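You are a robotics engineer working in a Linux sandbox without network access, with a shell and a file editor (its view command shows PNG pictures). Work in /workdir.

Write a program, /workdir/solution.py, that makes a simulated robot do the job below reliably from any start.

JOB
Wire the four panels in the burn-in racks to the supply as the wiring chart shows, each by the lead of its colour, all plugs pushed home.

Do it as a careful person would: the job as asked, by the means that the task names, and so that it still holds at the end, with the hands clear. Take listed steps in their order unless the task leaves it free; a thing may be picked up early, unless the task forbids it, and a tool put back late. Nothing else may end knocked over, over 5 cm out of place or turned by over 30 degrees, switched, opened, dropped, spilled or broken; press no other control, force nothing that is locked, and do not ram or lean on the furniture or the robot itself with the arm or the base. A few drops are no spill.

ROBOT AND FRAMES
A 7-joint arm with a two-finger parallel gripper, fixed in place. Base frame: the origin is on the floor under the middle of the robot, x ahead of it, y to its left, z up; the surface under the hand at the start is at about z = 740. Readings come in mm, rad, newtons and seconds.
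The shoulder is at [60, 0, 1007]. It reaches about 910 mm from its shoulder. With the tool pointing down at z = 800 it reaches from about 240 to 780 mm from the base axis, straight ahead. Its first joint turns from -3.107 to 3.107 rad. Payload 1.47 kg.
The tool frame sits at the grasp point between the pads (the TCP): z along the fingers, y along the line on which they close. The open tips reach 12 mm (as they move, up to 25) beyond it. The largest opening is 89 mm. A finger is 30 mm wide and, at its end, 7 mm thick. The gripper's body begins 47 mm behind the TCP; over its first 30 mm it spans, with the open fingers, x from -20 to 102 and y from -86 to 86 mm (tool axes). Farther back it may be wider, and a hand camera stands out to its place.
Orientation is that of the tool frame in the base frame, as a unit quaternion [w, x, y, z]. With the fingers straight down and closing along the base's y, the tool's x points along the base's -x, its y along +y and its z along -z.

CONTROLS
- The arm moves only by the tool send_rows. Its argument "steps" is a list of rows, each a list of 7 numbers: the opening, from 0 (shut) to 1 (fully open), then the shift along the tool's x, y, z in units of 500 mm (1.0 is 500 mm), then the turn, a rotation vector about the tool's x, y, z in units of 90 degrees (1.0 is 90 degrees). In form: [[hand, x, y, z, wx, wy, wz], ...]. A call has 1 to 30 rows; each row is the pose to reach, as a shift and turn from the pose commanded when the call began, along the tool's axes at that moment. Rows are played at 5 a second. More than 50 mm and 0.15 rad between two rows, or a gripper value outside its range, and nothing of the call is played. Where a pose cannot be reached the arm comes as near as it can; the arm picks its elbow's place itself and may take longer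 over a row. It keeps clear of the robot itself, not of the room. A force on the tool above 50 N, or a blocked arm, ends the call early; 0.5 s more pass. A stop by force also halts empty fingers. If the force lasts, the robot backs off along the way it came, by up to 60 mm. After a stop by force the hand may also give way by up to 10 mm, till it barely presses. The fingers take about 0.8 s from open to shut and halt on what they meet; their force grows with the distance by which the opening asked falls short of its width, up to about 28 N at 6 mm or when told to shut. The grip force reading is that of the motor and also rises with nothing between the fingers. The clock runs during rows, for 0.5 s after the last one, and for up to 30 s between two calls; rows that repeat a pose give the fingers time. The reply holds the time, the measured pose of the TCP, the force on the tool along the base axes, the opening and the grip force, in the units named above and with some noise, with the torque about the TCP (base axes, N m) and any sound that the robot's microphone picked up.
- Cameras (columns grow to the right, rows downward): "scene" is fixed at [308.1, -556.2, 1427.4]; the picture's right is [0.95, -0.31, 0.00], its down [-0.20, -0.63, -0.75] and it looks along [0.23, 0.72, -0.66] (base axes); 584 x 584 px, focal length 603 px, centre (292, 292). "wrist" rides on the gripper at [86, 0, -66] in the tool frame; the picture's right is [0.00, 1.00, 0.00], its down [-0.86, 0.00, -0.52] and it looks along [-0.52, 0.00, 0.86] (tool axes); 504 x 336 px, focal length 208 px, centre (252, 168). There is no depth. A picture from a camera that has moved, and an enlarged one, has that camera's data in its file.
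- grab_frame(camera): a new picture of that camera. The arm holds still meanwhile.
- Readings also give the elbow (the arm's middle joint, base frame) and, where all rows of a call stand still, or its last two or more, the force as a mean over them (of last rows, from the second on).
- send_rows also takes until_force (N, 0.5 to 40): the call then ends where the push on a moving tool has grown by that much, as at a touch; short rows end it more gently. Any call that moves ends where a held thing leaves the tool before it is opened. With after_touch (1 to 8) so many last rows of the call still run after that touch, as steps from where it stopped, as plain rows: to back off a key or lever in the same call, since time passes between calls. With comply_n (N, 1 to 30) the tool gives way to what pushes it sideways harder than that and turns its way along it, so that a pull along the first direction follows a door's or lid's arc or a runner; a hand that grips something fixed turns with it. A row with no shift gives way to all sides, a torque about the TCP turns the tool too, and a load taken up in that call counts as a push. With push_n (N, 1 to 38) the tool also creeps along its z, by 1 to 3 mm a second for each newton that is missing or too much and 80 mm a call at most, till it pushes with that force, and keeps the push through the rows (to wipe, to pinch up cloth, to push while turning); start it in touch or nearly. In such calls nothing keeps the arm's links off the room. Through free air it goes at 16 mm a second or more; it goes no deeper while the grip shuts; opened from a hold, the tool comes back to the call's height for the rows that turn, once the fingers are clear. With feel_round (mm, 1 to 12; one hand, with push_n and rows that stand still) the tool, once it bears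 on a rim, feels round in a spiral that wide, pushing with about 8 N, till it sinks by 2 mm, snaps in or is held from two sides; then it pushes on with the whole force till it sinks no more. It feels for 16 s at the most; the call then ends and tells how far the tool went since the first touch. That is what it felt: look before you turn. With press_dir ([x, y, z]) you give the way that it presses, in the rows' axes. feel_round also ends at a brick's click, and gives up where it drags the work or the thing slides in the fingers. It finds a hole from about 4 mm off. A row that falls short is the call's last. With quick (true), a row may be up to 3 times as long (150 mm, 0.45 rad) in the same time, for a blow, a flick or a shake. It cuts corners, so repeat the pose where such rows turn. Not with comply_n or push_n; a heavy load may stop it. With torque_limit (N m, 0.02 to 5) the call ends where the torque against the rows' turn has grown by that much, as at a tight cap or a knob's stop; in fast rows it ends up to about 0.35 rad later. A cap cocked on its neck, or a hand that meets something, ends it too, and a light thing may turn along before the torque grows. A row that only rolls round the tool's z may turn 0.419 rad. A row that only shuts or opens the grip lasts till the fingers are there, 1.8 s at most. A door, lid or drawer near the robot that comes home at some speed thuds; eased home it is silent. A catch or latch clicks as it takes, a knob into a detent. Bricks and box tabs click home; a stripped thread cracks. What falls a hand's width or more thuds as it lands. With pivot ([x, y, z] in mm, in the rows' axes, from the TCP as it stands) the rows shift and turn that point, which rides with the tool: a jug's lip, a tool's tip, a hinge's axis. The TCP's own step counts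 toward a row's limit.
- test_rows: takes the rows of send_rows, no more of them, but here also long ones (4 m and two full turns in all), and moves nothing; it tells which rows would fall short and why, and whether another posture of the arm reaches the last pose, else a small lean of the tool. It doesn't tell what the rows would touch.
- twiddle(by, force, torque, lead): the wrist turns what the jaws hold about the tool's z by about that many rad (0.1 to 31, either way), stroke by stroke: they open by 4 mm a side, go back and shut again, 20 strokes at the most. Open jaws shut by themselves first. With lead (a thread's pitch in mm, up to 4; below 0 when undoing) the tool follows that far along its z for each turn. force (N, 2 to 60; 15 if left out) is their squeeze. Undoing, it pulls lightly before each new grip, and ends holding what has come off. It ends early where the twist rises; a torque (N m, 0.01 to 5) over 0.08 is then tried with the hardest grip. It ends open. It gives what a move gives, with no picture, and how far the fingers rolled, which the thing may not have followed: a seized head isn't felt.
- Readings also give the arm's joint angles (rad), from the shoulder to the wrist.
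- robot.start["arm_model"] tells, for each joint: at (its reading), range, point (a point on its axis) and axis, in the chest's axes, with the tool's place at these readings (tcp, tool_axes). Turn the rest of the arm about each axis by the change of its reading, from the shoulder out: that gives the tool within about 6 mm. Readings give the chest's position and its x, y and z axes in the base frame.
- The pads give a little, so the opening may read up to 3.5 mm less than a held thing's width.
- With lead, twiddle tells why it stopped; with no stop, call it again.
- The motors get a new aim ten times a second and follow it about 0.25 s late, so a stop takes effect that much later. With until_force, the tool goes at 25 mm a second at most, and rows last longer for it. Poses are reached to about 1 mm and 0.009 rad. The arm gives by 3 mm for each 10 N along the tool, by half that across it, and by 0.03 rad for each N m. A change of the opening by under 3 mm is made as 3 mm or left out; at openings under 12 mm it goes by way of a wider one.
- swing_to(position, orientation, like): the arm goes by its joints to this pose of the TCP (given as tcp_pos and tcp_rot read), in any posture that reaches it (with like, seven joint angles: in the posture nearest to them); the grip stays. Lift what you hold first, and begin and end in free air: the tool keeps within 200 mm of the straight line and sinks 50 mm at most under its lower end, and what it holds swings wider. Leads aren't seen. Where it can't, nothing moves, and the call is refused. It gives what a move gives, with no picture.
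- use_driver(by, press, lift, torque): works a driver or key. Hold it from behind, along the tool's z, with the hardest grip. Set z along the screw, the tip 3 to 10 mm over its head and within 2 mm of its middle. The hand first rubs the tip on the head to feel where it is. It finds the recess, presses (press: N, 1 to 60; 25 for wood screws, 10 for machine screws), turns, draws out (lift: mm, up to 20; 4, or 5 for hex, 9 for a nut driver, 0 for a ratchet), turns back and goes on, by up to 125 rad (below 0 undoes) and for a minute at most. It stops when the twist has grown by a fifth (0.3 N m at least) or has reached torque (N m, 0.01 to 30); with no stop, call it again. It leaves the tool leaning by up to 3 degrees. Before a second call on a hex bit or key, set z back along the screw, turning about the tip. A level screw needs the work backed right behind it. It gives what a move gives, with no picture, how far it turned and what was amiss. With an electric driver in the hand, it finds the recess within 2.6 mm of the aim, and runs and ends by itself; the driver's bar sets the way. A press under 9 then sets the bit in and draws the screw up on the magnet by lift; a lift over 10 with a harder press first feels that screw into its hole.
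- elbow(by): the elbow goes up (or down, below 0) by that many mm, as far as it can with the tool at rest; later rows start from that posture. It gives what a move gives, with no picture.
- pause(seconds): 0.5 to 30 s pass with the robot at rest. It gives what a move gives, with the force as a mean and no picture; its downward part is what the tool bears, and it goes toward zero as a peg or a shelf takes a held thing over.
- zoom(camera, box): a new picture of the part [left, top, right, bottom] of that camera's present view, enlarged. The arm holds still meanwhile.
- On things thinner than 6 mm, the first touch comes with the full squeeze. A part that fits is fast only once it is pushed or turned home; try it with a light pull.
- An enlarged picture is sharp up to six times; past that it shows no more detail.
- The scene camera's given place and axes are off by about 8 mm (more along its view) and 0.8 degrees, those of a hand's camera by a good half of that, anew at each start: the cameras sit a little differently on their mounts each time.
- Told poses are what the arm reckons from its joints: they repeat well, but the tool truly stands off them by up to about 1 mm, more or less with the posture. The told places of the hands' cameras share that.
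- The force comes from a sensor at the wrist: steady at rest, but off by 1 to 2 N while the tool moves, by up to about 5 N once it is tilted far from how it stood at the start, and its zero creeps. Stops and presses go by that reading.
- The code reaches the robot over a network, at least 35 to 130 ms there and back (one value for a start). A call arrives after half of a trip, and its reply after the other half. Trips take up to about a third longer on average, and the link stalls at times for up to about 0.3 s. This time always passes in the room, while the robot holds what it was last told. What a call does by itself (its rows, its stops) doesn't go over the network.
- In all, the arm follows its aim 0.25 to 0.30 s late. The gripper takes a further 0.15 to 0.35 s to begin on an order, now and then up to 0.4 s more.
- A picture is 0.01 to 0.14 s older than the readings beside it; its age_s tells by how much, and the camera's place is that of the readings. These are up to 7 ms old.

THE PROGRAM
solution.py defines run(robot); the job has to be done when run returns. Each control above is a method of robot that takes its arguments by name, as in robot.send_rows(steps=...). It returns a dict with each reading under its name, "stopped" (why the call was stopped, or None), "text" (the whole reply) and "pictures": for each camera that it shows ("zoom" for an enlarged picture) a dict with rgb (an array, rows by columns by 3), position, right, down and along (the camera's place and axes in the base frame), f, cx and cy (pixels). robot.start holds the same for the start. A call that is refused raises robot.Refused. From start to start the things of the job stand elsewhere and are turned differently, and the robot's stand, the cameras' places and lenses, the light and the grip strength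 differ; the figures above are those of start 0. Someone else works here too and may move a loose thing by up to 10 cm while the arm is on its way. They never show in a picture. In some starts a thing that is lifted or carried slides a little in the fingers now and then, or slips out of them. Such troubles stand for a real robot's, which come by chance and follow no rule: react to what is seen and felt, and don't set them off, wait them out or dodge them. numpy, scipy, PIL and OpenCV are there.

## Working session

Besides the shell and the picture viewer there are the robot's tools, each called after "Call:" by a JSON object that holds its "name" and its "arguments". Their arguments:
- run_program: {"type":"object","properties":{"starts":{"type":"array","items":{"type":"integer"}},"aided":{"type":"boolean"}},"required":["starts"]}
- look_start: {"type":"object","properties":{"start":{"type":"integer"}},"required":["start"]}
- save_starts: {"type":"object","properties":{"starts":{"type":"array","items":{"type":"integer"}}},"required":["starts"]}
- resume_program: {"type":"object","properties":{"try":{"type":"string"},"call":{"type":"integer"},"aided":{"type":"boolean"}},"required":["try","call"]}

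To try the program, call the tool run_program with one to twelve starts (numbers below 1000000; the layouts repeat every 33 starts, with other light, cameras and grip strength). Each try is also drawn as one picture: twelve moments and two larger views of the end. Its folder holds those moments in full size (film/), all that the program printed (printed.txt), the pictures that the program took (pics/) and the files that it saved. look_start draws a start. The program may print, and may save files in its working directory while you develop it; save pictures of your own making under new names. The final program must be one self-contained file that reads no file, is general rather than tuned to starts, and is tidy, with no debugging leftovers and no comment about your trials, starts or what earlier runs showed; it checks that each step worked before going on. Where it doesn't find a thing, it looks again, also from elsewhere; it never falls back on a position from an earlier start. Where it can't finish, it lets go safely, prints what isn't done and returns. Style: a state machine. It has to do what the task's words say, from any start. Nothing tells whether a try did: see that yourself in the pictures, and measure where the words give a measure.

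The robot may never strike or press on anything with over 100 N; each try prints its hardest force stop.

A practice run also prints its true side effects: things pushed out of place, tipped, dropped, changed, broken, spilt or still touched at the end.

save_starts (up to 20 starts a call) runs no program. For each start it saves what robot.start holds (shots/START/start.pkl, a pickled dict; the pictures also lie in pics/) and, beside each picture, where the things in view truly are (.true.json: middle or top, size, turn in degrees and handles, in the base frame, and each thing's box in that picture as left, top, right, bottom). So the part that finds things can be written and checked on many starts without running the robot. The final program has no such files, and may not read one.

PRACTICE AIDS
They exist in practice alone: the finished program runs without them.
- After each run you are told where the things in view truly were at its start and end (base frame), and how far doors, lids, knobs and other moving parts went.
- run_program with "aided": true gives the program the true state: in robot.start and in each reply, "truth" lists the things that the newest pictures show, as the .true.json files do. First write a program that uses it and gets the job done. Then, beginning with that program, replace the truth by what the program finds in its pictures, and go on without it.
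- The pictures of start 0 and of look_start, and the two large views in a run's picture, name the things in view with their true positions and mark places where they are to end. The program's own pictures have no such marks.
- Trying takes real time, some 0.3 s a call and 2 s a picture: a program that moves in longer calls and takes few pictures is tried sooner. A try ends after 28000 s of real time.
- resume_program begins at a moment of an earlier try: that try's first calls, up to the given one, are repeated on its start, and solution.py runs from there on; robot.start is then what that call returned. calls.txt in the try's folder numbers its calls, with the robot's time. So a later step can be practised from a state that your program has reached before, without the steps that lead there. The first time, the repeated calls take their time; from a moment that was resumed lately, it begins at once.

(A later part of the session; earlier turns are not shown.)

```bash
cd /workdir; cat src/h_job.py
```

```text
# ---------------------------------------------------------------- the job

MOST_SURVEYS, MOST_FAILURES, MOST_INSPECTIONS = 6, 14, 5
LOOK_DOWN = 31


class Wiring:
    """A state machine: each state is a method that returns the next one."""

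    def __init__(self, robot):
        self.robot, self.arm = robot, Arm(robot)
        self.supply, self.tasks, self.task = None, [], None
        self.plug = self.grasp_pose = self.held = self.bench = None
        self.surveys = self.inspections = self.troubles_holding = 0

    def run(self):
        state = self.survey
        while state:
            try:
                state = state()
            except (Trouble, self.robot.Refused) as trouble:
                print(f"{state.__name__}: {trouble}")
                state = self.recover

    # -- learning the station

    def survey(self):
        """Find the racks and the supply, read their labels and the chart, and list the tasks."""
        arm, nudge = self.arm, self.surveys
        self.surveys += 1
        arm.go_to_one_of([camera_on(np.array([560.0, 130.0 + 40 * (0, 1, -1)[nudge % 3], TABLE]), 460 + 15 * nudge, 0, 38)])
        racks = sorted(find_racks(arm.picture()), key=lambda rack: -rack[1])
        if len(racks) != 2:
            raise Trouble("the two racks are not in sight")
        supply = (racks[0] + racks[1]) / 2 + [-31, -9, 10]
        self.furnish([Pose(rack, np.eye(3)) for rack in racks], Pose(supply, np.eye(3)))
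        chart = read_chart(arm.look(supply + [215, 0, 80], 420 + 20 * nudge, 0, 68 + 12 * (nudge % 2), 1.5))
        sightings = []
        for numbers, place, far, yaw, tilt in (
                ([4, 5, 6, 7], supply, 230, 0, 48), ([0, 1], racks[0], 250, 70, 45), ([0, 1], racks[0], 240, -115, -20),
                ([4, 5, 6, 7], supply, 240, -140, -12), ([2, 3], racks[1], 250, -75, 45), ([2, 3], racks[1], 240, 110, -15),
                ([4, 5, 6, 7], supply, 240, 140, -12)):
            view = arm.look(place, far + 10 * nudge, yaw, tilt, 2, short=90 if yaw == 0 else 8 * nudge)
            uv = find_holes(view) if place is supply else find_slots(view, place)
            if uv is not None:
                sightings.append((view, numbers, uv))
        if chart is None or any(sum(numbers[0] == first for _, numbers, _ in sightings) < 2 for first in (0, 2, 4)):
            raise Trouble("the chart or some sockets could not be made out")
        places, miss = triangulate(arm.mount, sightings, np.repeat([SLOT_HEIGHT, HOLE_HEIGHT], 4))
        if miss > 0.6:
            raise Trouble("the pictures of the sockets disagree")
        self.list_tasks(chart, places, [view for view, _, _ in sightings])
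        return self.choose

    def furnish(self, racks, supply):
        self.arm.room = Room()
        for rack in racks:
            self.arm.room.add_rack(rack.shifted((TABLE - rack.at[2]) * UP))
        self.arm.room.add_supply(supply.shifted((TABLE - supply.at[2]) * UP))
        self.supply = supply

    def list_tasks(self, chart, places, views):
        groups = [places[:2], places[2:4], places[4:]]
        *racks, supply = [Pose(group.mean(axis=0), turn(UP, yaw_of(group[0] - group[-1]) - 90)) for group in groups]
        self.furnish(racks, supply)
        slots = [Pose(places[k], racks[k // 2].axes @ turn([0, 1, 0], 90) @ turn([1, 0, 0], 90)) for k in range(4)]
        holes = [Pose(place, supply.axes) for place in places[4:]]
        panels = assign([np.max([label_scores(view, place + rack.axes @ [-98, -15, -32], -18 * rack.axes[:, 1],
                                              14 * rack.axes[:, 0], "ABCD") for view in views], axis=0)
                         for place, rack in zip(places, np.repeat(racks, 2))], "ABCD")
        channels = assign([np.max([label_scores(view, hole.at + 28 * UP, -16 * hole.axes[:, 1], 14 * UP, "1234", True)
                                   for view in views], axis=0) for hole in holes], "1234")
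        if not panels or not channels:
            raise Trouble("the labels could not be read")
        print("chart:", ", ".join(" ".join(row) for row in chart))
        rounds, flats = [], {}
        for panel, colour, channel in chart:
            near = Task(f"{colour} lead to channel {channel}", colour, "round", holes[channels.index(channel)])
            far = Task(f"{colour} lead to panel {panel}", colour, "flat", slots[panels.index(panel)], other_end=near)
            near.other_end = flats[panels.index(panel)] = far
            rounds.append(near)
        flats[1].after, flats[2].after = flats[0], flats[3]
        self.tasks = rounds + [flats[k] for k in (0, 1, 3, 2)]

    # -- finding a plug

    def choose(self):
        """The supply's ends first; in each rack the outer panel first, as the hand leans over the inner one."""
        waiting = [task for task in self.tasks if not task.done and task.failures < MOST_FAILURES]
        if not waiting or self.arm.heard("pop"):
            return self.inspect
        waiting = [task for task in waiting if task.kind == waiting[0].kind and task.after not in waiting]
        self.task = min(waiting, key=lambda task: task.put_off)
        return self.locate if self.task.seen else self.search

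    def overviews(self, count=None):
        """Pictures of the bench from above, beginning where the plug was last known to be."""
        arm, middle, known = self.arm, self.supply.at[1], self.task.last_place
        spots = [(500, middle + side) for side in (0, 230, -230)]
        spots += [(x, middle + side) for x, sides in ((620, (-160, 160)), (480, (-420, 420))) for side in sides]
        if known is not None:
            spots.insert(0, (np.clip(known[0], 470, 560), known[1]))
        for x, y in spots[:count]:
            spot = np.array([x, y + 12 * (self.task.failures % 3), TABLE])
            arm.go_to_one_of(camera_on(spot - [90, 0, 0], far, 0, tilt) for far in (400, 350) for tilt in (25, 10, 40, -5))
            yield arm.picture(spot, 1.6)

    def search(self):
        """Look over the bench, noting every plug that is still to be wired."""
        for view in self.overviews():
            for colour in COLOURS:
                self.note_plugs(view, [task for task in self.tasks if task.colour == colour and not task.done])
            if self.task.seen:
                return self.locate
        print(f"search: the plug for the {self.task.name} is not seen on the bench")
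        return self.tow

    def note_plugs(self, view, ends):
        if all(task.seen for task in ends):
            return
        for pose in PlugFinder(view, ends[0].colour).plugs(self.arm.room):
            known = [task.seen.at for task in ends if task.seen] + [place for task in ends for place in task.false_places]
            if all(np.linalg.norm(place - pose.at) > 15 for place in known):
                plug = identify([PlugFinder(self.arm.picture(pose.at, 5), ends[0].colour)], pose, [task.kind for task in ends])
                for task in ends:
                    if plug.sure and task.kind == plug.shape.kind and not task.seen:
                        task.seen = plug.pose

    def locate(self):
        """Measure the plug from straight above and from the side, and plan the grip."""
        arm, task = self.arm, self.task
        rough, task.seen = task.seen, None
        yaw = yaw_of(rough.axes[:, 0])
        arm.go_to_one_of(camera_on(rough.at, far, yaw + more, LOOK_DOWN + lean)
                         for lean in (0, 20) for more in (0, 90, -90, 180) for far in (190, 230))
        above = PlugFinder(arm.picture(rough.at, 2.5), task.colour)
        found = min(above.plugs(arm.room), key=lambda pose: np.linalg.norm(pose.at - rough.at), default=None)
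        if found is None:
            task.last_place, task.false_places = rough.at, (rough.at, *task.false_places[:2])
            return self.search
        arm.go_to_one_of(arm.aim.shifted(side * found.axes[:, 1] + rise * UP) for rise in (0, 40) for side in (90, -90, 60, -60))
        finders = [above, PlugFinder(arm.picture(found.at, 4), task.colour)]
        self.plug = plug = identify(finders, found, [end.kind for end in (task, task.other_end) if not end.done])
        if not plug.sure:
            task.false_places = (found.at, *task.false_places[:2])
            raise Trouble("what lies there does not look like a plug")
        if plug.shape.kind != task.kind:
            task.other_end.seen = plug.pose
            raise Trouble("the plug there is the lead's other end")
        task.seen, task.last_place = plug.pose, plug.pose.at
        self.bench = PlugFinder(arm.picture(), task.colour)
        task.plan = usable(arm, insertions(arm, task, plug.shape), plug.pose)
        grips = [level(plug.pose) @ task.plan.grip] if task.plan else grips_from_above(arm, plug.pose, plug.shape.opening, (0, -8, 8))
        if not grips or covered(finders, plug) or task.failures % 4 == 3:
            return self.tow
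        rise = max(TABLE + plug.shape.half_height - plug.pose.at[2], 0) + (LEAD_THICKNESS if crowded(above, plug) else 0)
        self.grasp_pose = grips[0].shifted(rise * UP)
        return self.grasp

    def tow(self):
        """Pinch the lead near a plug that the hand cannot get at, and draw the plug out onto the open bench."""
        arm, task = self.arm, self.task
        plug, far_end = task.last_place, task.other_end.last_place
        pinches, finders = [], []
        for view in self.overviews(4):
            finders.append(PlugFinder(view, task.colour))
            pinches += finders[-1].pinches(arm.room)
            if task.seen and any(np.linalg.norm(pinch.at - plug) < 120 for pinch in pinches):
                break
        if plug is None and far_end is not None and pinches:
            plug = max((pinch.point([way, 0, 0]) for pinch in pinches for way in (45, -45)), key=lambda at: np.linalg.norm(at - far_end))
        if plug is None:
            raise Trouble("neither end of the lead is in sight")

        def takes(pinch):
            return np.linalg.norm(pinch.at - plug) > 40 and grips_from_above(arm, pinch, PINCH_OPENING)

        rough = next(filter(takes, sorted(pinches, key=lambda pinch: np.linalg.norm(pinch.at - plug))), None)
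        if rough is None:
            raise Trouble("no free piece of the lead is in sight")
        arm.go_to_one_of(camera_on(rough.at, 190, yaw, LOOK_DOWN + lean) for lean in (0, 20) for yaw in (0, 90, -90))
        close = PlugFinder(arm.picture(rough.at, 3), task.colour).pinches(arm.room)
        pinch = next(filter(takes, sorted(close, key=lambda pinch: np.linalg.norm(pinch.at - rough.at))), None)
        if pinch is None:
            raise Trouble("the free piece of the lead is not found again")
        path = plan_tow(arm, task, takes(pinch)[0], plug, finders[0].cluttered)
        if path is None:
            raise Trouble("there is no good place to draw the plug to")
        arm.grip(PINCH_OPENING)
        arm.travel(path[0].shifted(40 * UP))
        arm.move(path[0].shifted(12 * UP))
        if arm.touch(path[0].shifted(-3 * UP), 3, 1.5):
            arm.move(arm.aim.shifted(TIP_GAP * UP))
        arm.grip(0)
        task.seen, task.false_places = None, ()
        task.failures += 1
        if any(arm.touch(pose, 4, 15) for pose in path[1:]):
            print("tow: the lead does not come freely")
        task.last_place = arm.pose.at + (plug - path[0].at) * 0.5
        arm.grip(24)
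        arm.move(arm.aim.shifted(45 * UP))
        return self.search

    # -- wiring it

    def grasp(self):
        arm, plug, grasp = self.arm, self.plug, self.grasp_pose
        arm.grip(plug.shape.opening)
        arm.travel(grasp.shifted(40 * UP))
        arm.move(grasp.shifted(14 * UP))
        again = fit_plug([PlugFinder(arm.picture(plug.pose.at, 3), self.task.colour)], plug.shape, plug.pose, [2, 2, 0, 0, 0, 4])
        if again.contrast < 0.24 or np.linalg.norm(again.pose.at - plug.pose.at) > 2.5:
            raise Trouble("the plug has moved")
        if arm.touch(grasp):
            if arm.pose.at[2] > grasp.at[2] + 5.5:
                raise Trouble("something is under the fingers")
            arm.move(arm.aim.shifted(TIP_GAP * UP))
        arm.grip(0)
        if not 10.5 < arm.width < 20.5:
            raise Trouble(f"the fingers closed to {arm.width} mm")
        self.held, self.troubles_holding = between_pads(arm.pose.inverse() @ plug.pose), 0
        arm.move(arm.aim.shifted(40 * UP), 10)
        if self.task.plan is None or abs(arm.width - plug.shape.width) > 0.9:
            self.task.failures += 1
            return self.lay_down
        self.check_held()
        return self.carry

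    def lay_down(self):
        """Put the held plug back on the bench, on a spot where it can be taken well."""
        arm, task = self.arm, self.task
        spot, path = plan_lay_down(arm, task, self.plug.pose, self.grasp_pose, self.bench.cluttered)
        arm.travel(path[0], self.load())
        for pose in path[1:]:
            arm.move(pose, 15)
        arm.touch(path[-1].shifted(-9.5 * UP))
        arm.grip(30)
        self.held, task.seen, task.last_place = None, spot, spot.at
        arm.move(arm.aim.shifted(45 * UP))
        return self.choose

    def load(self):
        return self.held.point(np.concatenate([self.plug.shape.tip, self.plug.shape.body]))

    def check_held(self):
        """See that the plug sits between the fingers as it was taken."""
        arm, shape = self.arm, self.plug.shape
        expected = arm.pose @ self.held
        plug = fit_plug([PlugFinder(arm.picture(expected.at, 4), self.task.colour)], shape, expected, [3, 0.5, 3, 0, 6, 1])
        if plug.contrast < 0.25 or abs(arm.width - shape.width) > 1.5:
            raise Trouble("the plug is not seen in the fingers")

    def tool_for(self, plug_pose):
        return plug_pose @ self.held.inverse()

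    def carry(self):
        shape, seat = self.plug.shape, self.task.plan.seat
        ready = seat.shifted(-(55 if shape is ROUND else 35) * seat.axes[:, 0])
        self.arm.travel(self.tool_for(ready), self.load())
        self.check_held()
        return self.insert

    def insert(self):
        """Push the plug home till it snaps; where it misses its socket, feel for that first."""
        arm, shape, seat = self.arm, self.plug.shape, self.task.plan.seat
        home, way = self.tool_for(seat), seat.axes[:, 0]
        arm.move(home.shifted(-(shape.tip_length + 6) * way), 8)
        arm.unloaded = arm.force
        arm.heard("snap")
        arm.press(home, way, 25)
        log('      press',pdiff(seat,arm.pose@self.held),arm.sounds)
        if arm.heard("snap"):
            return self.release
        tip = self.held.point([HALF_LENGTH + shape.tip_length, 0, 0])
        arm.play([arm.aim] * 3, push_n=12, feel_round=4, press_dir=(arm.aim.axes.T @ way).tolist(), pivot=tip.tolist())
        log('      felt',pdiff(seat,arm.pose@self.held),arm.sounds)
        arm.press(arm.pose.shifted(((home.at - arm.pose.at) @ way) * way), way, 30)
        log('      press2',pdiff(seat,arm.pose@self.held),arm.sounds)
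        if arm.heard("snap"):
            return self.release
        raise Trouble(f"the plug did not snap in; it stayed {(home.at - arm.pose.at) @ way:.1f} mm short")

    def release(self):
        arm, task = self.arm, self.task
        arm.grip(task.plan.shape.opening)
        self.held = None
        task.done, task.seen, task.last_place = True, None, task.socket.at
        for other in self.tasks:
            other.put_off = False
        arm.aim = arm.pose
        arm.move(plan_retreat(arm), 8)
        arm.room.plugs[task] = Box(task.socket, (-65, -8, -8), (0, 8, 8))
        return self.choose

    # -- checking, and ending

    def inspect(self):
        """Check by sight that every wired plug is still home."""
        self.inspections += 1
        for task in (task for task in self.tasks if task.done):
            out = self.sticks_out(task)
            log('   out',task.name,out,self.robot.truth.get('%s %s plug'%(task.kind,task.colour),{}).get('centre'))
            if out is None or out > 4:
                print(f"inspect: the {task.name} has come out")
                task.done = False
                del self.arm.room.plugs[task]
        waiting = any(not task.done and task.failures < MOST_FAILURES for task in self.tasks)
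        return self.choose if waiting and self.inspections < MOST_INSPECTIONS else self.finish

    def sticks_out(self, task):
        """How far the plug stands out of its socket; None if it is not seen there."""
        seat = task.seats(task.shape)[0]
        for turned in (0, 35, -35):
            if task.kind == "round":
                view = self.arm.look(seat.at, 210, turned, 38, 4)
            else:
                view = self.arm.look(seat.at, 190, yaw_of(seat.at) + turned, 60, 4, short=70)
            finder = PlugFinder(view, task.colour)
            plug = max((fit_plug([finder], replace(task.shape, tip=task.shape.body), seat.shifted(-out * seat.axes[:, 0]),
                                 [2, 0.4, 0.4, 3, 1.5, 1.5]) for out in (0, 4, 8)), key=lambda plug: plug.contrast)
            log('      seen',plug.contrast,finder.shows(plug.pose))
            if plug.contrast > 0.27 and finder.shows(plug.pose):
                return -seat.local(plug.pose.at)[0]
        return None

    def recover(self):
        """Free the hand, and go on with what can be done."""
        arm, task = self.arm, self.task
        if task is None:
            return self.survey if self.surveys < MOST_SURVEYS else self.finish
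        task.failures += 1
        task.put_off = True
        if task.failures > 2 * MOST_FAILURES:
            return self.finish
        if self.held is not None:
            place = arm.pose.point(self.held.at)
            task.seen, task.last_place = None, place * [1, 1, 0] + TABLE * UP
            self.troubles_holding += 1
            if arm.width > 10 and self.troubles_holding < 3:
                if np.linalg.norm(place - task.socket.at) > 35 or arm.draw_out(-task.socket.axes[:, 0], 30):
                    return self.lay_down
        self.held = None
        if arm.opening < FULL_OPENING:
            arm.grip(max(arm.opening, 28))
            arm.back_off()
        return self.choose

    def finish(self):
        for task in self.tasks:
            if not task.done:
                print("not done:", task.name)
        return None


def between_pads(pose):
    """A plug's pose in the tool's frame, once the pads have lined it up."""
    forward = unit(pose.axes[:, 0] * [1, 0, 1])
    across = np.array([0, np.sign(pose.axes[1, 1]), 0])
    return Pose(pose.at * [1, 0, 1], frame(forward, np.cross(forward, across)))


def crowded(finder, plug):
    """Whether a lead lies where the fingers come down."""
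    half = plug.shape.width / 2
    sides = np.concatenate([np.arange(half + 1.5, half + 14), -np.arange(half + 1.5, half + 14)])
    points = level(plug.pose).point(grid(np.arange(-24, 12), sides, [-3]))
    own = sample(finder.own, finder.view.project(points[np.abs(plug.pose.local(points)[:, 1]) > half + 5])) > 0.5
    return finder.cluttered(points).sum() + own.sum() > 8


def covered(finders, plug):
    """Whether another lead lies across the plug."""
    top = plug.pose.point(grid(np.arange(-20, 12), [-2, 0, 2], [plug.shape.half_height + 1]))
    return all(finder.cluttered(top).sum() > 5 for finder in finders)


def run(robot):
    Wiring(robot).run()
```

```bash
cd /workdir; cat src/f_arm.py src/g_plan.py
```

```text
# ---------------------------------------------------------------- moving and looking

def camera_on(point, distance, yaw, tilt):
    """The tool's pose that has the hand camera look at the point from that far."""
    axes = hand(yaw, tilt)
    return Pose(point - axes @ CAMERA_ON_HAND.point([0, 0, distance]), axes)


def line(start, goal, step):
    angle = np.linalg.norm(rotvec(goal.axes @ start.axes.T))
    count = int(max(1, np.ceil(np.linalg.norm(goal.at - start.at) / step), np.ceil(angle / 0.12)))
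    return [start.toward(goal, k / count) for k in range(1, count + 1)]


class Arm:
    """Moves the hand clear of the room, and takes its pictures."""

    def __init__(self, robot):
        self.robot, self.chain, self.room, self.mount = robot, Chain(robot.start), Room(), Mount()
        self.sounds = []
        self.note(robot.start)
        self.aim, self.opening, self.unloaded = self.pose, FULL_OPENING, self.force

    def note(self, reply):
        self.pose = Pose(np.array(reply["tcp_pos"], float), Rotation.from_quat(np.roll(reply["tcp_rot"], -1)).as_matrix())
        self.joints, self.width = np.array(reply["joint angles"]), reply["gripper_width"]
        self.force = np.array(reply["wrist_force"], float)
        self.sounds += [str(reply["heard"])] if reply.get("heard") else []
        return reply

    def heard(self, sound):
        """Whether that sound was picked up since it was last asked for."""
        before, self.sounds = self.sounds, [heard for heard in self.sounds if sound not in heard]
        return before != self.sounds

    def play(self, poses, **options):
        """One call through these poses; `aim` follows the pose that the robot was last told."""
        rows = [[self.opening / FULL_OPENING, *self.aim.local(pose.at) / 500,
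                 *rotvec(self.aim.axes.T @ pose.axes) / (np.pi / 2)] for pose in poses]
        reply = self.note(self.robot.send_rows(steps=np.array(rows).tolist(), **options))
        self.aim = self.pose if reply["stopped"] or "push_n" in options else poses[-1]
        return reply

    def arrived(self, goal):
        return np.linalg.norm(self.pose.at - goal.at) < 2 and np.linalg.norm(rotvec(self.pose.axes.T @ goal.axes)) < 0.025

    def move(self, goal, step=20):
        """Go a short, straight way to a pose in free air."""
        for _ in range(3):
            stopped = self.play(line(self.aim, goal, step))["stopped"]
            if stopped:
                raise Trouble(f"a move ended early: {stopped}")
            if self.arrived(goal):
                return
            self.aim = self.pose
        raise Trouble("the hand does not get to its goal")

    def touch(self, goal, force=4, step=3):
        """Go slowly toward the goal; tells whether something was met on the way."""
        start = self.aim
        met = self.play(line(start, goal, step), until_force=force)["stopped"]
        if met:
            way = unit(goal.at - start.at)
            self.aim = Pose(start.at + way * ((self.pose.at - start.at) @ way), start.axes)
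        return bool(met)

    def grip(self, opening):
        self.opening = opening
        self.play([self.aim] * 3)

    def hops(self, goal, last, level):
        """Postures that rise to the level, take the wrist straight across and come down."""
        start, end = (pose.shifted(max(level - pose.at[2], 0) * UP) for pose in (self.aim, goal))
        across = end.point(WRIST) - start.point(WRIST)
        count = int(np.ceil(max(np.linalg.norm(across) / 200, np.abs(last - self.joints).max() / 1.2, 1)))
        stops = [(start, self.joints)] if level > self.aim.at[2] + 1 else []
        for share in np.arange(1, count) / count:
            joints = self.joints + share * (last - self.joints)
            axes = self.chain.forward(joints)[0].axes
            stops.append((Pose(start.point(WRIST) + share * across - axes @ WRIST, axes), joints))
        stops += [(end, last)] if level > goal.at[2] + 1 else []
        return [self.chain.solve_near(pose, joints)[0] for pose, joints in stops] + [last]

    def route(self, goal, load):
        """The lowest hops to the goal that keep the hand and its load clear of the room, or None."""
        last = self.chain.solve(goal)
        if last is None:
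            raise Trouble("the pose is out of reach")
        points = np.concatenate([hand_points(self.opening), load])
        least = min(12, *(self.room.headroom(self.chain.forward(joints)[0], points) - 3 for joints in (self.joints, last)))
        for level in [0, *(max(self.aim.at[2], goal.at[2]) + np.arange(0, 200, 25))]:
            hops = self.hops(goal, last, level)
            if all(self.room.headroom(self.chain.forward(joints)[0], points) >= least
                   for a, b in zip([self.joints] + hops, hops) for joints in np.linspace(a, b, 10)[1:]):
                return hops
        return None

    def swing(self, pose, joints):
        """Go by the joints, or straight where the robot finds no way for that."""
        turned = np.roll(Rotation.from_matrix(pose.axes).as_quat(), 1)
        try:
            reply = self.note(self.robot.swing_to(position=pose.at.tolist(), orientation=turned.tolist(), like=joints.tolist()))
            self.aim = self.pose if reply["stopped"] else pose
        except self.robot.Refused:
            reply = self.play(line(self.aim, pose, 40))
            self.aim = self.pose
        if reply["stopped"]:
            raise Trouble(f"a move ended early: {reply['stopped']}")

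    def travel(self, goal, load=np.zeros((0, 3))):
        """Go to a pose in free air, with these points of a load."""
        hops = self.route(goal, load)
        if hops is None:
            self.back_off()
            hops = self.route(goal, load)
        if hops is None:
            raise Trouble("there is no free way")
        for joints in hops[:-1]:
            self.swing(self.chain.forward(joints)[0], joints)
        self.swing(goal, hops[-1])
        if not self.arrived(goal):
            self.aim = self.pose
            self.move(goal)

    def back_off(self):
        """Rise, and come toward the middle of the arm's reach, as far as nothing is in the way."""
        out = unit(self.aim.at * [1, 1, 0])
        inward = np.clip(480 - self.aim.at @ out, -60, 60) * out
        for shift in (30 * UP, 40 * UP + inward):
            self.touch(self.aim.shifted(shift), 12, 10)
        self.aim = self.pose

    def press(self, target, way, most):
        """Steer the tool along the line through the target, then push straight on till a snap or that force.

        The arm gives sideways under a push, so each step also takes away the side force.
        """
        for _ in range(25):
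            force, miss = self.force - self.unloaded, target.at - self.pose.at
            push = -force @ way
            if any("snap" in sound for sound in self.sounds) or push > most or miss @ way < -6:
                break
            if push < 3.5 and miss @ way > 3:
                step = 2 * way + 0.7 * (miss - (miss @ way) * way)
            else:
                step = 3.5 * way + 0.35 * (force + push * way)
            self.play([self.aim.shifted(step)])
        self.play([Pose(self.pose.at, self.aim.axes)])

    def draw_out(self, way, length):
        """Pull straight along the way till the tool has come that far."""
        start = self.pose.at
        for _ in range(20):
            force = self.force - self.unloaded
            pull = -force @ way
            if (self.pose.at - start) @ way > length or pull > 30:
                break
            self.play([self.aim.shifted(5 * way + 0.35 * (force + pull * way))])
        self.play([Pose(self.pose.at, self.aim.axes)])
        return (self.pose.at - start) @ way > length - 2

    def can_follow(self, path, opening):
        """Whether the hand can go straight from pose to pose, clear of the room."""
        joints = self.chain.solve(path[0])
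        if joints is None:
            return False
        for pose in (pose for start, goal in zip(path, path[1:]) for pose in line(start, goal, 30)):
            joints, reached = self.chain.solve_near(pose, joints)
            if not reached or self.room.clearance(pose, opening) < 3:
                return False
        return True

    def free(self, pose):
        """Whether the open hand can stand there."""
        return self.room.headroom(pose, hand_points(FULL_OPENING)) > 10 and self.chain.solve(pose) is not None

    def go_to_one_of(self, poses):
        pose = next((pose for pose in poses if self.free(pose)), None)
        if pose is None:
            raise Trouble("no place to look from can be reached")
        self.travel(pose)
        if self.opening < FULL_OPENING:
            self.grip(FULL_OPENING)

    def picture(self, point=None, zoom=1.0):
        """A picture of the hand camera, enlarged round the point."""
        if point is None:
            return View(self.robot.grab_frame(camera="wrist")["pictures"]["wrist"], self.mount)
        lens = self.robot.start["pictures"]["wrist"]
        whole = np.array(lens["rgb"].shape[1::-1])
        size = np.round(whole / zoom)
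        local = (self.pose @ CAMERA_ON_HAND @ self.mount.error).local(point)
        corner = np.round(np.clip(whole / 2 + lens["f"] * local[:2] / local[2] - size / 2, 0, whole - size))
        box = np.r_[corner, corner + size].astype(int).tolist()
        return View(self.robot.zoom(camera="wrist", box=box)["pictures"]["zoom"], self.mount)

    def look(self, point, distance, yaw, tilt, zoom, short=0.0):
        """A picture of the point, with the camera aimed that far short of it."""
        self.go_to_one_of(camera_on(point - short * heading(yaw), distance + more, yaw, tilt + lean)
                          for lean in (0, -10, 10) for more in (0, 30, 60))
        return self.picture(point, zoom)
# ---------------------------------------------------------------- planning a grip

TIP_GAP = 0.8
LEAD_REACH = 400.0
PINCH_OPENING = 14.0
TOW_HEIGHT = 55.0


@dataclass(eq=False)
class Task:
    """One plug and its socket; the socket's x points into it."""
    name: str
    colour: str
    kind: str
    socket: Pose
    after: "Task" = None
    other_end: "Task" = None
    seen: Pose = None
    last_place: np.ndarray = None
    false_places: tuple = ()
    plan: "Plan" = None
    done: bool = False
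    failures: int = 0
    put_off: bool = False

    @property
    def shape(self):
        return ROUND if self.kind == "round" else FLAT

    def seats(self, shape):
        """The poses of the plug when it is home."""
        rolls = {ROUND: [0], FLAT: [0, 180], FLAT_ON_EDGE: [90, 270]}[shape]
        return [self.socket @ Pose(np.array([-HALF_LENGTH, 0, 0]), turn([1, 0, 0], roll)) for roll in rolls]


@dataclass
class Plan:
    """How a plug is put home: the tool's pose in the plug's frame, and the plug's pose in its socket."""
    shape: Shape
    grip: Pose
    seat: Pose


def level(pose):
    return Pose(pose.at, turn(UP, yaw_of(pose.axes[:, 0])))


def grip_on(shape, tilt):
    """The tool's pose in the frame of a lying plug: fingertips just off the bench, and short of the socket."""
    sin, cos = np.sin(np.radians(tilt)), np.cos(np.radians(tilt))
    back = 8.0 if tilt == 0 else 21 * sin - 12 * cos + (4 + 9.8 * cos) / sin - 12.0
    return Pose(np.array([-back, 0, 12 * sin + 21 * cos + 4 + TIP_GAP - shape.half_height]), hand(0, tilt))


def fits(arm, pose, opening, room):
    """Whether the hand has that much room there, and the arm an easy posture there and above."""
    if arm.room.clearance(pose, opening) < room:
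        return False
    postures = [arm.chain.solve(pose.shifted(rise * UP)) for rise in (0, 40)]
    return (all(joints is not None and strain(joints) < 1.1 for joints in postures)
            and np.abs(postures[0] - postures[1]).max() < 1.0)


def skewed(seat, angle):
    """The seat, turned a little about its own axis so that the hand comes nearer to the robot."""
    return seat @ Pose(np.zeros(3), turn([1, 0, 0], -angle * np.sign(seat.axes[1, 2])))


def insertions(arm, task, shape):
    """The plans by which the hand can put the plug home, the best first."""
    tilts = (0,) if shape is ROUND else (55, 60, 50, 65, 45, 40, 35, 30)
    seats = sorted(task.seats(shape), key=lambda seat: seat.axes[:, 2] @ seat.at)
    for skew in (0, 1.5, 3):
        found = [Plan(shape, grip_on(shape, tilt), skewed(seat, skew)) for seat in seats for tilt in tilts]
        found = [plan for plan in found if fits(arm, plan.seat @ plan.grip, shape.opening, 1.0)]
        if found:
            return found
    return []


def usable(arm, plans, pose, room=3.0):
    """The first of the plans whose grip fits on a plug that lies there, or None."""
    return next((plan for plan in plans if fits(arm, level(pose) @ plan.grip, plan.shape.opening, room)), None)


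def grips_from_above(arm, pose, opening, alongs=(0,)):
    """The tool's poses that fit on a thing that lies there, fingers upright and just off the bench."""
    floor = Pose(pose.at * [1, 1, 0] + TABLE * UP, level(pose).axes)
    grips = (floor @ Pose(np.array([along, 0, 25 + TIP_GAP]), hand(yaw, 0)) for along in alongs for yaw in (0, 180))
    return [grip for grip in grips if fits(arm, grip, opening, 4.0)]


def spot_cost(arm, spot, cluttered):
    """How badly a plug would lie there: on other leads, or near the fixtures."""
    footprint = spot.point(grid(np.arange(-36, 31, 3), np.arange(-24, 25, 3), [-3]))
    return 3 * cluttered(footprint).sum() + 4 * max(60 - arm.room.distance(spot.at, plates=True), 0)


def plan_tow(arm, task, grip, plug, cluttered):
    """The tool's poses that lift the pinched lead and draw the plug, now about at `plug`, onto the open bench."""
    offset = (plug - grip.at) * [1, 1, 0]
    length = np.linalg.norm(offset)
    anchor = task.other_end.socket.at if task.other_end.done else plug
    ends = grid(np.arange(360, 521, 20), grip.at[1] + np.arange(-200, 201, 20), [TABLE + AXIS_HEIGHT])
    ends = ends[np.linalg.norm(ends - anchor, axis=1) + min(length, 120) < LEAD_REACH]
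    costs = [abs(np.linalg.norm(end - plug) - length - 70 - 10 * task.failures) + np.linalg.norm(end - grip.at) / 4
             + spot_cost(arm, Pose(end + offset * min(1, 70 / length), turn(UP, yaw_of(offset))), cluttered) for end in ends]
    for end in ends[np.argsort(costs)][:40]:
        down = Pose(np.array([end[0], end[1], grip.at[2] + 3]), grip.axes)
        path = [grip, grip.shifted(TOW_HEIGHT * UP), down.shifted(TOW_HEIGHT * UP), down]
        if arm.can_follow(path, PINCH_OPENING):
            return path
    return None


def plan_lay_down(arm, task, plug, grasp, cluttered):
    """The tool's poses that draw a held plug straight away from its lead's other end, onto a good spot.

    That takes the kinks out of the lead, which would tip the plug. `grasp` took it as it lay at `plug`.
    """
    other = task.other_end
    root = other.socket.point([-80, 0, 0]) if other.done else plug.point([-330, 0, 0])
    lying = Pose(plug.at * [1, 1, 0] + (TABLE + AXIS_HEIGHT) * UP, level(plug).axes)
    grip, plans = lying.inverse() @ grasp, insertions(arm, task, task.shape)
    spots = [Pose(at, turn(UP, yaw_of(at - root) + more)) for more in (0, 25, -25)
             for at in grid(np.arange(380, 581, 20), root[1] + np.arange(-380, 381, 20), [lying.at[2]])
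             if 200 < np.linalg.norm(at - root) < LEAD_REACH - 30]
    costs = [abs(np.linalg.norm(spot.at - root) - 340) / 2 + np.linalg.norm(spot.at - plug.at) / 4
             + np.linalg.norm(spot.at - task.socket.at) / 4 + abs(spot.local(root)[1]) / 3
             + spot_cost(arm, spot, cluttered) + 30 * (np.linalg.norm(spot.at - plug.at) < 15) for spot in spots]
    for spot in (spots[k] for k in np.argsort(costs)[:150]):
        down, back = spot @ grip, -spot.axes[:, 0]
        path = [down.shifted(130 * back + 45 * UP), down.shifted(90 * back + 12 * UP), down.shifted(10 * UP)]
        if fits(arm, down, 30, 6) and usable(arm, plans, spot, 8) and arm.can_follow(path, 20):
            return spot, path
    return lying, [grasp.shifted(40 * UP), grasp.shifted(10 * UP)]


def plan_retreat(arm):
    """Back along the fingers, out from under the lead; the hand stands up on the way if it has to."""
    start = arm.aim
    upright = np.cross(start.axes[:, 2], -UP)
    ways = [Pose(start.at - back * start.axes[:, 2], turn(upright / max(np.linalg.norm(upright), 0.1), angle) @ start.axes)
            for back, angle in ((75, 0), (75, 12), (75, 24), (60, 24), (75, 35), (50, 0))]
    for goal in ways:
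        if arm.chain.solve(goal) is not None and all(
                arm.room.clearance(pose, arm.opening) > min(1 + k, 8) for k, pose in enumerate(line(start, goal, 5))):
            return goal
    return start.shifted(50 * UP)
```

```bash
cd /workdir; cat src/d_plug.py src/e_model.py
```

```text
# ---------------------------------------------------------------- plugs
# A plug's frame sits in the middle of its body: x toward the tip, y across its width.

def ring(radius, corners=8):
    angles = (np.arange(corners) + 0.5) * 2 * np.pi / corners
    return radius * np.stack([np.cos(angles), np.sin(angles)], axis=1)


def rounded_box(half_width, half_height, corner):
    return np.concatenate([grid([-half_width, half_width], [corner - half_height, half_height - corner]),
                           grid([corner - half_width, half_width - corner], [-half_height, half_height])])


def solid_between(*sections):
    """Corner points of a solid through these sections, each (x, outline in y and z)."""
    return np.array([[x, y, z] for x, outline in sections for y, z in outline])


def outline_of(view, pose, corners, hidden_by=None):
    """Points along a part's outline in the picture: in the plug's frame, and their outward ways."""
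    uv = view.project(pose.point(corners))
    hull = cv2.convexHull(uv.astype(np.float32), returnPoints=False).ravel()
    points, ways = [], []
    for a, b in zip(hull, np.roll(hull, -1)):
        count = int(round(np.linalg.norm(uv[b] - uv[a]) / view.pixels_per_mm(pose.at) / 1.5))
        for share in (np.arange(count) + 0.5) / max(count, 1):
            points.append(corners[a] + share * (corners[b] - corners[a]))
            ways.append(unit((uv[b] - uv[a])[::-1] * [1, -1]))
    points, ways = np.reshape(points, (-1, 3)), np.reshape(ways, (-1, 2))
    if hidden_by is not None and len(points):
        cover = cv2.convexHull(view.project(pose.point(hidden_by)).astype(np.float32))
        margin = 0.5 * view.pixels_per_mm(pose.at)
        free = [cv2.pointPolygonTest(cover, (float(u), float(v)), True) < -margin
                for u, v in view.project(pose.point(points))]
        points, ways = points[free], ways[free]
    return points, ways


@dataclass(eq=False)
class Shape:
    kind: str
    width: float
    half_height: float
    tip_length: float
    body: np.ndarray
    tip: np.ndarray

    @property
    def opening(self):
        """How wide the fingers come down round the plug."""
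        return self.width + 12

    def outline(self, view, pose):
        """The outline's points and outward ways, and how many of them, the first, belong to the body."""
        parts = [outline_of(view, pose, self.body), outline_of(view, pose, self.tip, self.body),
                 outline_of(view, pose, SLEEVE, self.body)]
        return *(np.concatenate(column) for column in zip(*parts)), len(parts[0][0])


def flat_shape(half_width, half_height, blade):
    end, side = rounded_box(half_width - 0.6, half_height - 0.6, 0.4), rounded_box(half_width, half_height, 0.9)
    return Shape("flat", 2 * half_width, half_height, 7.0,
                 solid_between((-12.9, end), (-12.3, side), (12.3, side), (12.9, end)),
                 solid_between((HALF_LENGTH, rounded_box(*blade, 0.2)), (19.8, rounded_box(*blade, 0.2))))


AXIS_HEIGHT, HALF_LENGTH, LEAD_THICKNESS = 6.0, 13.0, 4.0
SLEEVE = solid_between((-HALF_LENGTH, ring(4.0)), (-22, ring(2.9)))
FLAT = flat_shape(7.5, 6.0, (5.1, 2.0))
FLAT_ON_EDGE = flat_shape(6.0, 7.5, (2.0, 5.1))
ROUND = Shape("round", 12.0, 6.0, 10.0,
              solid_between((-HALF_LENGTH, ring(6.0)), (HALF_LENGTH, ring(6.0))),
              solid_between((HALF_LENGTH, ring(2.6)), (21, ring(2.6)), (22.6, ring(1.5))))


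class PlugFinder:
    """Finds and measures the lead of one colour, and its plugs, in one picture."""

    def __init__(self, view, colour):
        self.view, self.colour = view, colour
        self.rgb = rgb = cv2.GaussianBlur(view.rgb, (0, 0), 0.7)
        value = rgb.max(axis=2)
        plain = (value - rgb.min(axis=2) < 0.25 * value) & (value > 0.45 * np.percentile(value, 75))
        self.grey = float(np.median(value[plain])) if plain.any() else 100.0
        self.own = tone(rgb, colour, self.grey)
        self.dark = tone(rgb, "black", self.grey)
        self.root = np.sqrt(rgb / self.grey).astype(np.float32)

    def others(self):
        """How much each pixel is of the colour of another lead."""
        return np.max([tone(self.rgb, colour, self.grey) for colour in COLOURS if colour != self.colour], axis=0)

    def cluttered(self, points):
        """Whether another lead is seen at each point."""
        return (sample(self.others, self.view.project(points)) > 0.5) & self.view.sees(points)

    def probe(self, image, places, axes, local):
        """The image's values at these local points, for each place and each of the axes."""
        return sample(image, self.view.project(places[:, None, None] + np.einsum("aij,pj->api", axes, local)))

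    def like_plug(self, places, axes):
        """How much the picture looks like a plug at each place, with each of these axes."""
        body = self.probe(self.own, places, axes, grid(np.linspace(-9, 9, 5), [-3.5, 0, 3.5], [3.5])).mean(axis=-1)
        sleeve = self.probe(self.dark, places, axes, grid([-16, -18.5], [0], [1])).mean(axis=-1)
        neck = self.probe(self.dark, places, axes, grid([-18], [-8, 8], [0])).min(axis=-1)
        flanks = self.probe(self.own, places, axes, grid([-8, 0, 8], [-12, 12], [0])).mean(axis=-1)
        lead = self.probe(self.own, places, axes, grid([-26], [-4, -2, 0, 2, 4], [0])).max(axis=-1)
        return body ** 2 * sleeve * (1 - 0.5 * neck) * (1 - 0.5 * flanks) * (0.6 + 0.4 * lead)

    def like_lead(self, places, axes):
        """How much the picture looks like a straight piece of the lead, with room for a finger on each side."""
        along = np.arange(-18, 19, 3)
        core = self.probe(self.own, places, axes, grid(along, [0], [0])).mean(axis=-1)
        wide = self.probe(self.own, places, axes, grid(along, [-1.5, 0, 1.5], [0]))
        unbroken = wide.reshape(wide.shape[:2] + (-1, 3)).max(axis=-1).min(axis=-1)
        taken = np.maximum(self.own, self.others)
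        beside = self.probe(taken, places, axes, grid(along, [-15, -12, -9, -6, 6, 9, 12, 15], [0])).mean(axis=-1)
        return core * ramp(unbroken, 0.1, 0.4) * ramp(beside, 0.05, 0)

    def best_poses(self, places, likeness, least, apart):
        """The poses with the best likeness, the best first."""
        if not len(places):
            return []
        places = places[np.unique(np.round(places[:, :2] / 1.5), axis=0, return_index=True)[1]]
        axes = np.array([turn(UP, yaw) for yaw in range(0, 360, 8)])
        scores = np.concatenate([likeness(places[k:k + 200], axes) for k in range(0, len(places), 200)])
        found = []
        while scores.max() > least:
            k, a = np.unravel_index(scores.argmax(), scores.shape)
            found.append(Pose(places[k], axes[a]))
            scores[np.linalg.norm(places - places[k], axis=1) < apart] = 0
        return found

    def patches(self, room, height, thinnest, thickest):
        """Places at that height over the open bench that lie this deep (mm) within the colour."""
        depth = cv2.distanceTransform((self.own > 0.4).astype(np.uint8), cv2.DIST_L2, 3)
        pixels = np.argwhere(depth > 0)[:, ::-1]
        places = self.view.on_level(pixels, TABLE + height)
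        thickness = depth[pixels[:, 1], pixels[:, 0]] * self.view.eye.local(places)[:, 2] / self.view.f
        places = places[(thickness > thinnest) & (thickness < thickest)]
        return places[room.open_bench(places, self.view.eye.at)]

    def plugs(self, room):
        """Rough poses of the plugs on the bench, the likeliest first."""
        return self.best_poses(self.patches(room, AXIS_HEIGHT + 3.5, 3, 14) - 3.5 * UP, self.like_plug, 0.25, 20)[:4]

    def pinches(self, room):
        """Poses along the lead where the fingers can take it by itself."""
        return self.best_poses(self.patches(room, LEAD_THICKNESS / 2, 0.8, 3.5), self.like_lead, 0.4, 10)

    def coloured(self, pose):
        """How much of the top of a plug's body has the right colour."""
        return float(sample(self.own, self.view.project(pose.point(grid(np.arange(-10, 11, 2), [-2, 0, 2], [5])))).mean())

    def shows(self, pose):
        """Whether a plug's colour and its dark sleeve are seen where they would be, in light or in shade."""
        own = tone(self.rgb, self.colour, 0.5 * self.grey)
        body = sample(own, self.view.project(pose.point(grid(np.arange(-10, 5, 2), [-2, 0, 2], [0]))))
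        sleeve = sample(self.dark, self.view.project(pose.point(grid([-19, -20, -21], [-1, 0, 1], [0]))))
        return body.mean() > 0.5 and sleeve.mean() > 0.4

    def contrast(self, outline, places, axes, gap):
        """How well an outline lies on the picture's edges and round the colour, for many poses."""
        points, ways, inner = outline
        scale = self.view.pixels_per_mm(places[0])
        uv = self.view.project(places[:, None] + points @ axes.transpose(0, 2, 1))
        step = ways * max(gap * scale, 1.0)
        edges = np.linalg.norm(sample(self.root, uv - step) - sample(self.root, uv + step), axis=-1)
        filled = sample(self.own, uv[:, :inner] - ways[:inner] * 1.5 * scale).mean(axis=1)
        return (edges / (edges + 0.3)).mean(axis=1), filled


@dataclass
class Sighting:
    shape: Shape
    pose: Pose
    contrast: float
    coloured: float

    @property
    def sure(self):
        return self.contrast > 0.27 and self.coloured > 0.4


def fit_plug(finders, shape, pose, spread):
    """Move the pose till the plug's outline lies on the pictures' edges.

    spread: how far it may be off, along and about its own axes.
    """
    chance = np.random.default_rng(0)
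    spread = np.array(spread, float) + 1e-3
    moved, scatter, best = np.zeros(6), np.eye(6), pose
    for gap in (1.8, 1.5, 1.2, 1.0, 0.8, 0.6, 0.5, 0.4, 0.3, 0.3, 0.3, 0.3):
        tries = moved + chance.normal(size=(400, 6)) @ scatter.T
        tries[0] = moved
        places = pose.point(tries[:, :3] * spread[:3])
        axes = pose.axes @ Rotation.from_rotvec(np.radians(tries[:, 3:] * spread[3:])).as_matrix()
        contrast, filled = np.mean([finder.contrast(shape.outline(finder.view, best), places, axes, gap)
                                    for finder in finders], axis=0)
        elite = tries[np.argsort(-(contrast + 0.15 * filled - 0.002 * (tries ** 2).sum(axis=1)))[:24]]
        scatter = np.linalg.cholesky((elite - moved).T @ (elite - moved) / len(elite) + 1e-6 * np.eye(6))
        moved = elite.mean(axis=0)
        best = pose @ Pose(moved[:3] * spread[:3], Rotation.from_rotvec(np.radians(moved[3:] * spread[3:])).as_matrix())
    return Sighting(shape, best, float(contrast[0]), max(finder.coloured(best) for finder in finders))


def identify(finders, pose, kinds):
    """The best fitting shape of these kinds for a plug that lies about there."""
    fits = []
    for shape in (shape for shape in (ROUND, FLAT, FLAT_ON_EDGE) if shape.kind in kinds):
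        lying = pose.shifted((shape.half_height - AXIS_HEIGHT) * UP)
        fits.append(fit_plug(finders[:1], shape, lying, [3, 2.5, 0, 0, 0, 8]))
        if len(finders) > 1:
            propped = fit_plug(finders, shape, fits[-1].pose, [0.8, 0.8, 1.5, 5, 4, 2])
            raised = propped.pose.at[2] > lying.at[2] + 1 or abs(propped.pose.axes[2, 0]) > 0.08
            fits[-1] = propped if raised else replace(propped, pose=fits[-1].pose)
    return max(fits, key=lambda sighting: sighting.contrast)
# ---------------------------------------------------------------- the arm and the room, as models

JOINT_MARGINS = np.array([[0.1, 1.0, 0.1, 0.5, 0.1, 0.1, 0.25], [0.1, 0.1, 0.1, 0.35, 0.1, 0.1, 0.25]])
POSTURE_PULL = np.array([0.1, 0.0, 1.2, 0.0, 0.05, 0.0, 0.0])
FULL_OPENING = 89.0
WRIST = np.array([0.0, 0.0, -250.0])


class Chain:
    """The arm's kinematics, from the model that the robot gives."""

    def __init__(self, start):
        model = start["arm_model"]
        chest = Pose(np.array(start["chest position"]), np.array(start["chest axes"]).T)
        self.rest = np.array(model["at"])
        self.low, self.high = np.array(model["range"]).T + JOINT_MARGINS * [[1], [-1]]
        self.points = chest.point(model["point"])
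        self.ways = np.array([unit(chest.axes @ axis) for axis in model["axis"]])
        self.tool = chest @ Pose(np.array(model["tcp"]), Rotation.from_matrix(np.array(model["tool_axes"]).T).as_matrix())

    def forward(self, joints):
        """The tool's pose and its Jacobian, with shifts in units of 300 mm."""
        swings = Rotation.from_rotvec(self.ways * (joints - self.rest)[:, None]).as_matrix()
        link, points, ways = Pose(np.zeros(3), np.eye(3)), [], []
        for point, way, swing in zip(self.points, self.ways, swings):
            points.append(link.point(point))
            ways.append(link.axes @ way)
            link = link @ Pose(point - swing @ point, swing)
        tool = link @ self.tool
        return tool, np.vstack([np.cross(ways, tool.at - np.array(points)).T / 300, np.transpose(ways)])

    def solve_near(self, pose, start):
        """Joint angles near the given ones and clear of their limits, and whether they reach the pose."""
        joints = start
        for step in range(50):
            tool, jacobian = self.forward(joints)
            miss = np.r_[(pose.at - tool.at) / 300, rotvec(pose.axes @ tool.axes.T)]
            if step > 15 and np.linalg.norm(miss) < 1e-3:
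                return joints, True
            damping = 1e-4 if step < 40 else 1e-2
            inverse = jacobian.T @ np.linalg.inv(jacobian @ jacobian.T + damping * np.eye(6))
            pull = POSTURE_PULL * (start - joints) * (step < 15)
            change = inverse @ miss + pull - inverse @ jacobian @ pull
            change /= max(1.0, np.abs(change).max() / 0.4)
            joints = np.clip(joints + change, self.low, self.high)
        return joints, False

    def solve(self, pose):
        """Joint angles that reach the pose with the elbow up, or None."""
        outward = yaw_of(pose.point(WRIST) - self.points[0])
        roll = (outward - yaw_of(pose.axes[:, 1]) + 270) % 360 - 180
        lean = np.arcsin(np.clip(pose.axes[:, 2] @ heading(outward), -1, 1))
        found = []
        for angle in np.radians([roll, -roll]):
            joints, reached = self.solve_near(pose, np.array([np.radians(outward), 0.4, 0, 1.7, 0, 1.05 - lean ** 3, angle]))
            found += [joints] if reached else []
            if reached and strain(joints) < 0.3:
                break
        return min(found, key=strain, default=None)


def strain(joints):
    """How far a posture is from having the elbow straight up and the wrist bent forward."""
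    return abs(joints[2]) + max(0.4 - joints[5], 0)


def loft(first, last, steps):
    """Points on the skin between two outlines."""
    rims = [np.concatenate([np.linspace(a, b, 4, endpoint=False) for a, b in zip(rim, np.roll(rim, -1, axis=0))])
            for rim in (np.array(first, float), np.array(last, float))]
    return np.linspace(*rims, steps).reshape(-1, 3)


def section(xs, ys, z):
    return [[xs[0], ys[0], z], [xs[1], ys[0], z], [xs[1], ys[1], z], [xs[0], ys[1], z]]


def side_view(corners, y):
    return [[x, y, z] for x, z in corners]


PAD = [(16, -16), (16, 21), (14.8, 23.8), (12, 25), (-12, 25), (-14.8, 23.8), (-16, 21), (-16, -16)]
CAMERA_BOX = [(92, -102), (111, -90), (99, -68), (79, -80)]
HAND_BODY = np.concatenate([
    loft(section((-24, 24), (-52, 52), -48), section((-38, 38), (-45, 45), -156), 10),
    loft(section((-45, 45), (-45, 45), -156), section((-50, 50), (-50, 50), -300), 8),
    loft(section((-55, -31), (-17, 17), -86), section((-55, -31), (-17, 17), -123), 4),
    loft(section((30, 45), (-10, 10), -125), section((85, 100), (-10, 10), -95), 5),
    loft(side_view(CAMERA_BOX, -21), side_view(CAMERA_BOX, 21), 5)])


@functools.lru_cache
def hand_points(opening):
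    """Points on the hand's skin, in the tool's frame."""
    half = opening / 2
    finger = np.concatenate([
        loft(side_view(PAD, half), side_view(PAD, half + 7), 2),
        loft(section((-8, 8), (half + 7, half + 14), 15), section((-10, 10), (half + 7, half + 16), -12), 4),
        loft(section((-10, 10), (half + 7, half + 16), -12), section((-12, 12), (40, max(60, half + 42)), -45), 5)])
    return np.concatenate([finger, finger * [1, -1, 1], HAND_BODY])


@dataclass
class Box:
    pose: Pose
    low: tuple
    high: tuple

    def distance(self, points):
        """From each point to the box; below 0 inside it."""
        local = self.pose.local(points)
        beyond = np.maximum(self.low - local, local - self.high)
        return np.linalg.norm(np.maximum(beyond, 0), axis=-1) + np.minimum(beyond.max(axis=-1), 0)


class Room:
    """The fixtures on the bench and the plugs in them, as boxes."""

    def __init__(self):
        self.fixtures, self.plates, self.plugs = [], [], {}

    def add_rack(self, base):
        self.plates.append(Box(base, (-110, -100, 0), (250, 72, 4)))
        self.fixtures += [Box(base, (-88, -86, 0), (230, 58, 29)), Box(base, (-53, -100, 0), (-38, 72, 37))]
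        self.fixtures += [Box(base, (-9, y - 9, 0), (9, y + 9, SLOT_HEIGHT)) for y in (-SLOT_PITCH / 2, SLOT_PITCH / 2)]

    def add_supply(self, base):
        """The supply, and the chart on its stand behind it."""
        self.fixtures += [Box(base, (0, -103, 0), (110, 103, 86)), Box(base, (130, -175, 0), (400, 175, 330))]

    def distance(self, points, plates=False):
        boxes = self.fixtures + list(self.plugs.values()) + (self.plates if plates else [])
        return np.min([box.distance(points) for box in boxes] + [np.full(np.shape(points)[:-1], 1000.0)], axis=0)

    def open_bench(self, places, eye):
        """Whether each place lies on the bare bench, with no box between it and the eye."""
        rays = (eye - places) / (eye - places)[:, 2:]
        sight = places[:, None] + rays[:, None] * np.arange(0, 90, 8)[:, None]
        return ((self.distance(sight).min(axis=1) > 2) & (self.distance(places * [1, 1, 0] + TABLE * UP, plates=True) > 0)
                & (np.linalg.norm(places[:, :2], axis=1) < 900) & (places[:, 0] > 220))

    def clearance(self, pose, opening):
        """How far the hand stays from the boxes, and its body from the bench."""
        return min(self.distance(pose.point(hand_points(opening))).min(), pose.point(HAND_BODY)[:, 2].min() - TABLE)

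    def headroom(self, pose, points):
        """How far these points of the tool stay from the boxes and from the leads on the bench."""
        return min(self.distance(pose.point(points)).min(), pose.point(points)[:, 2].min() - TABLE - 15)
```

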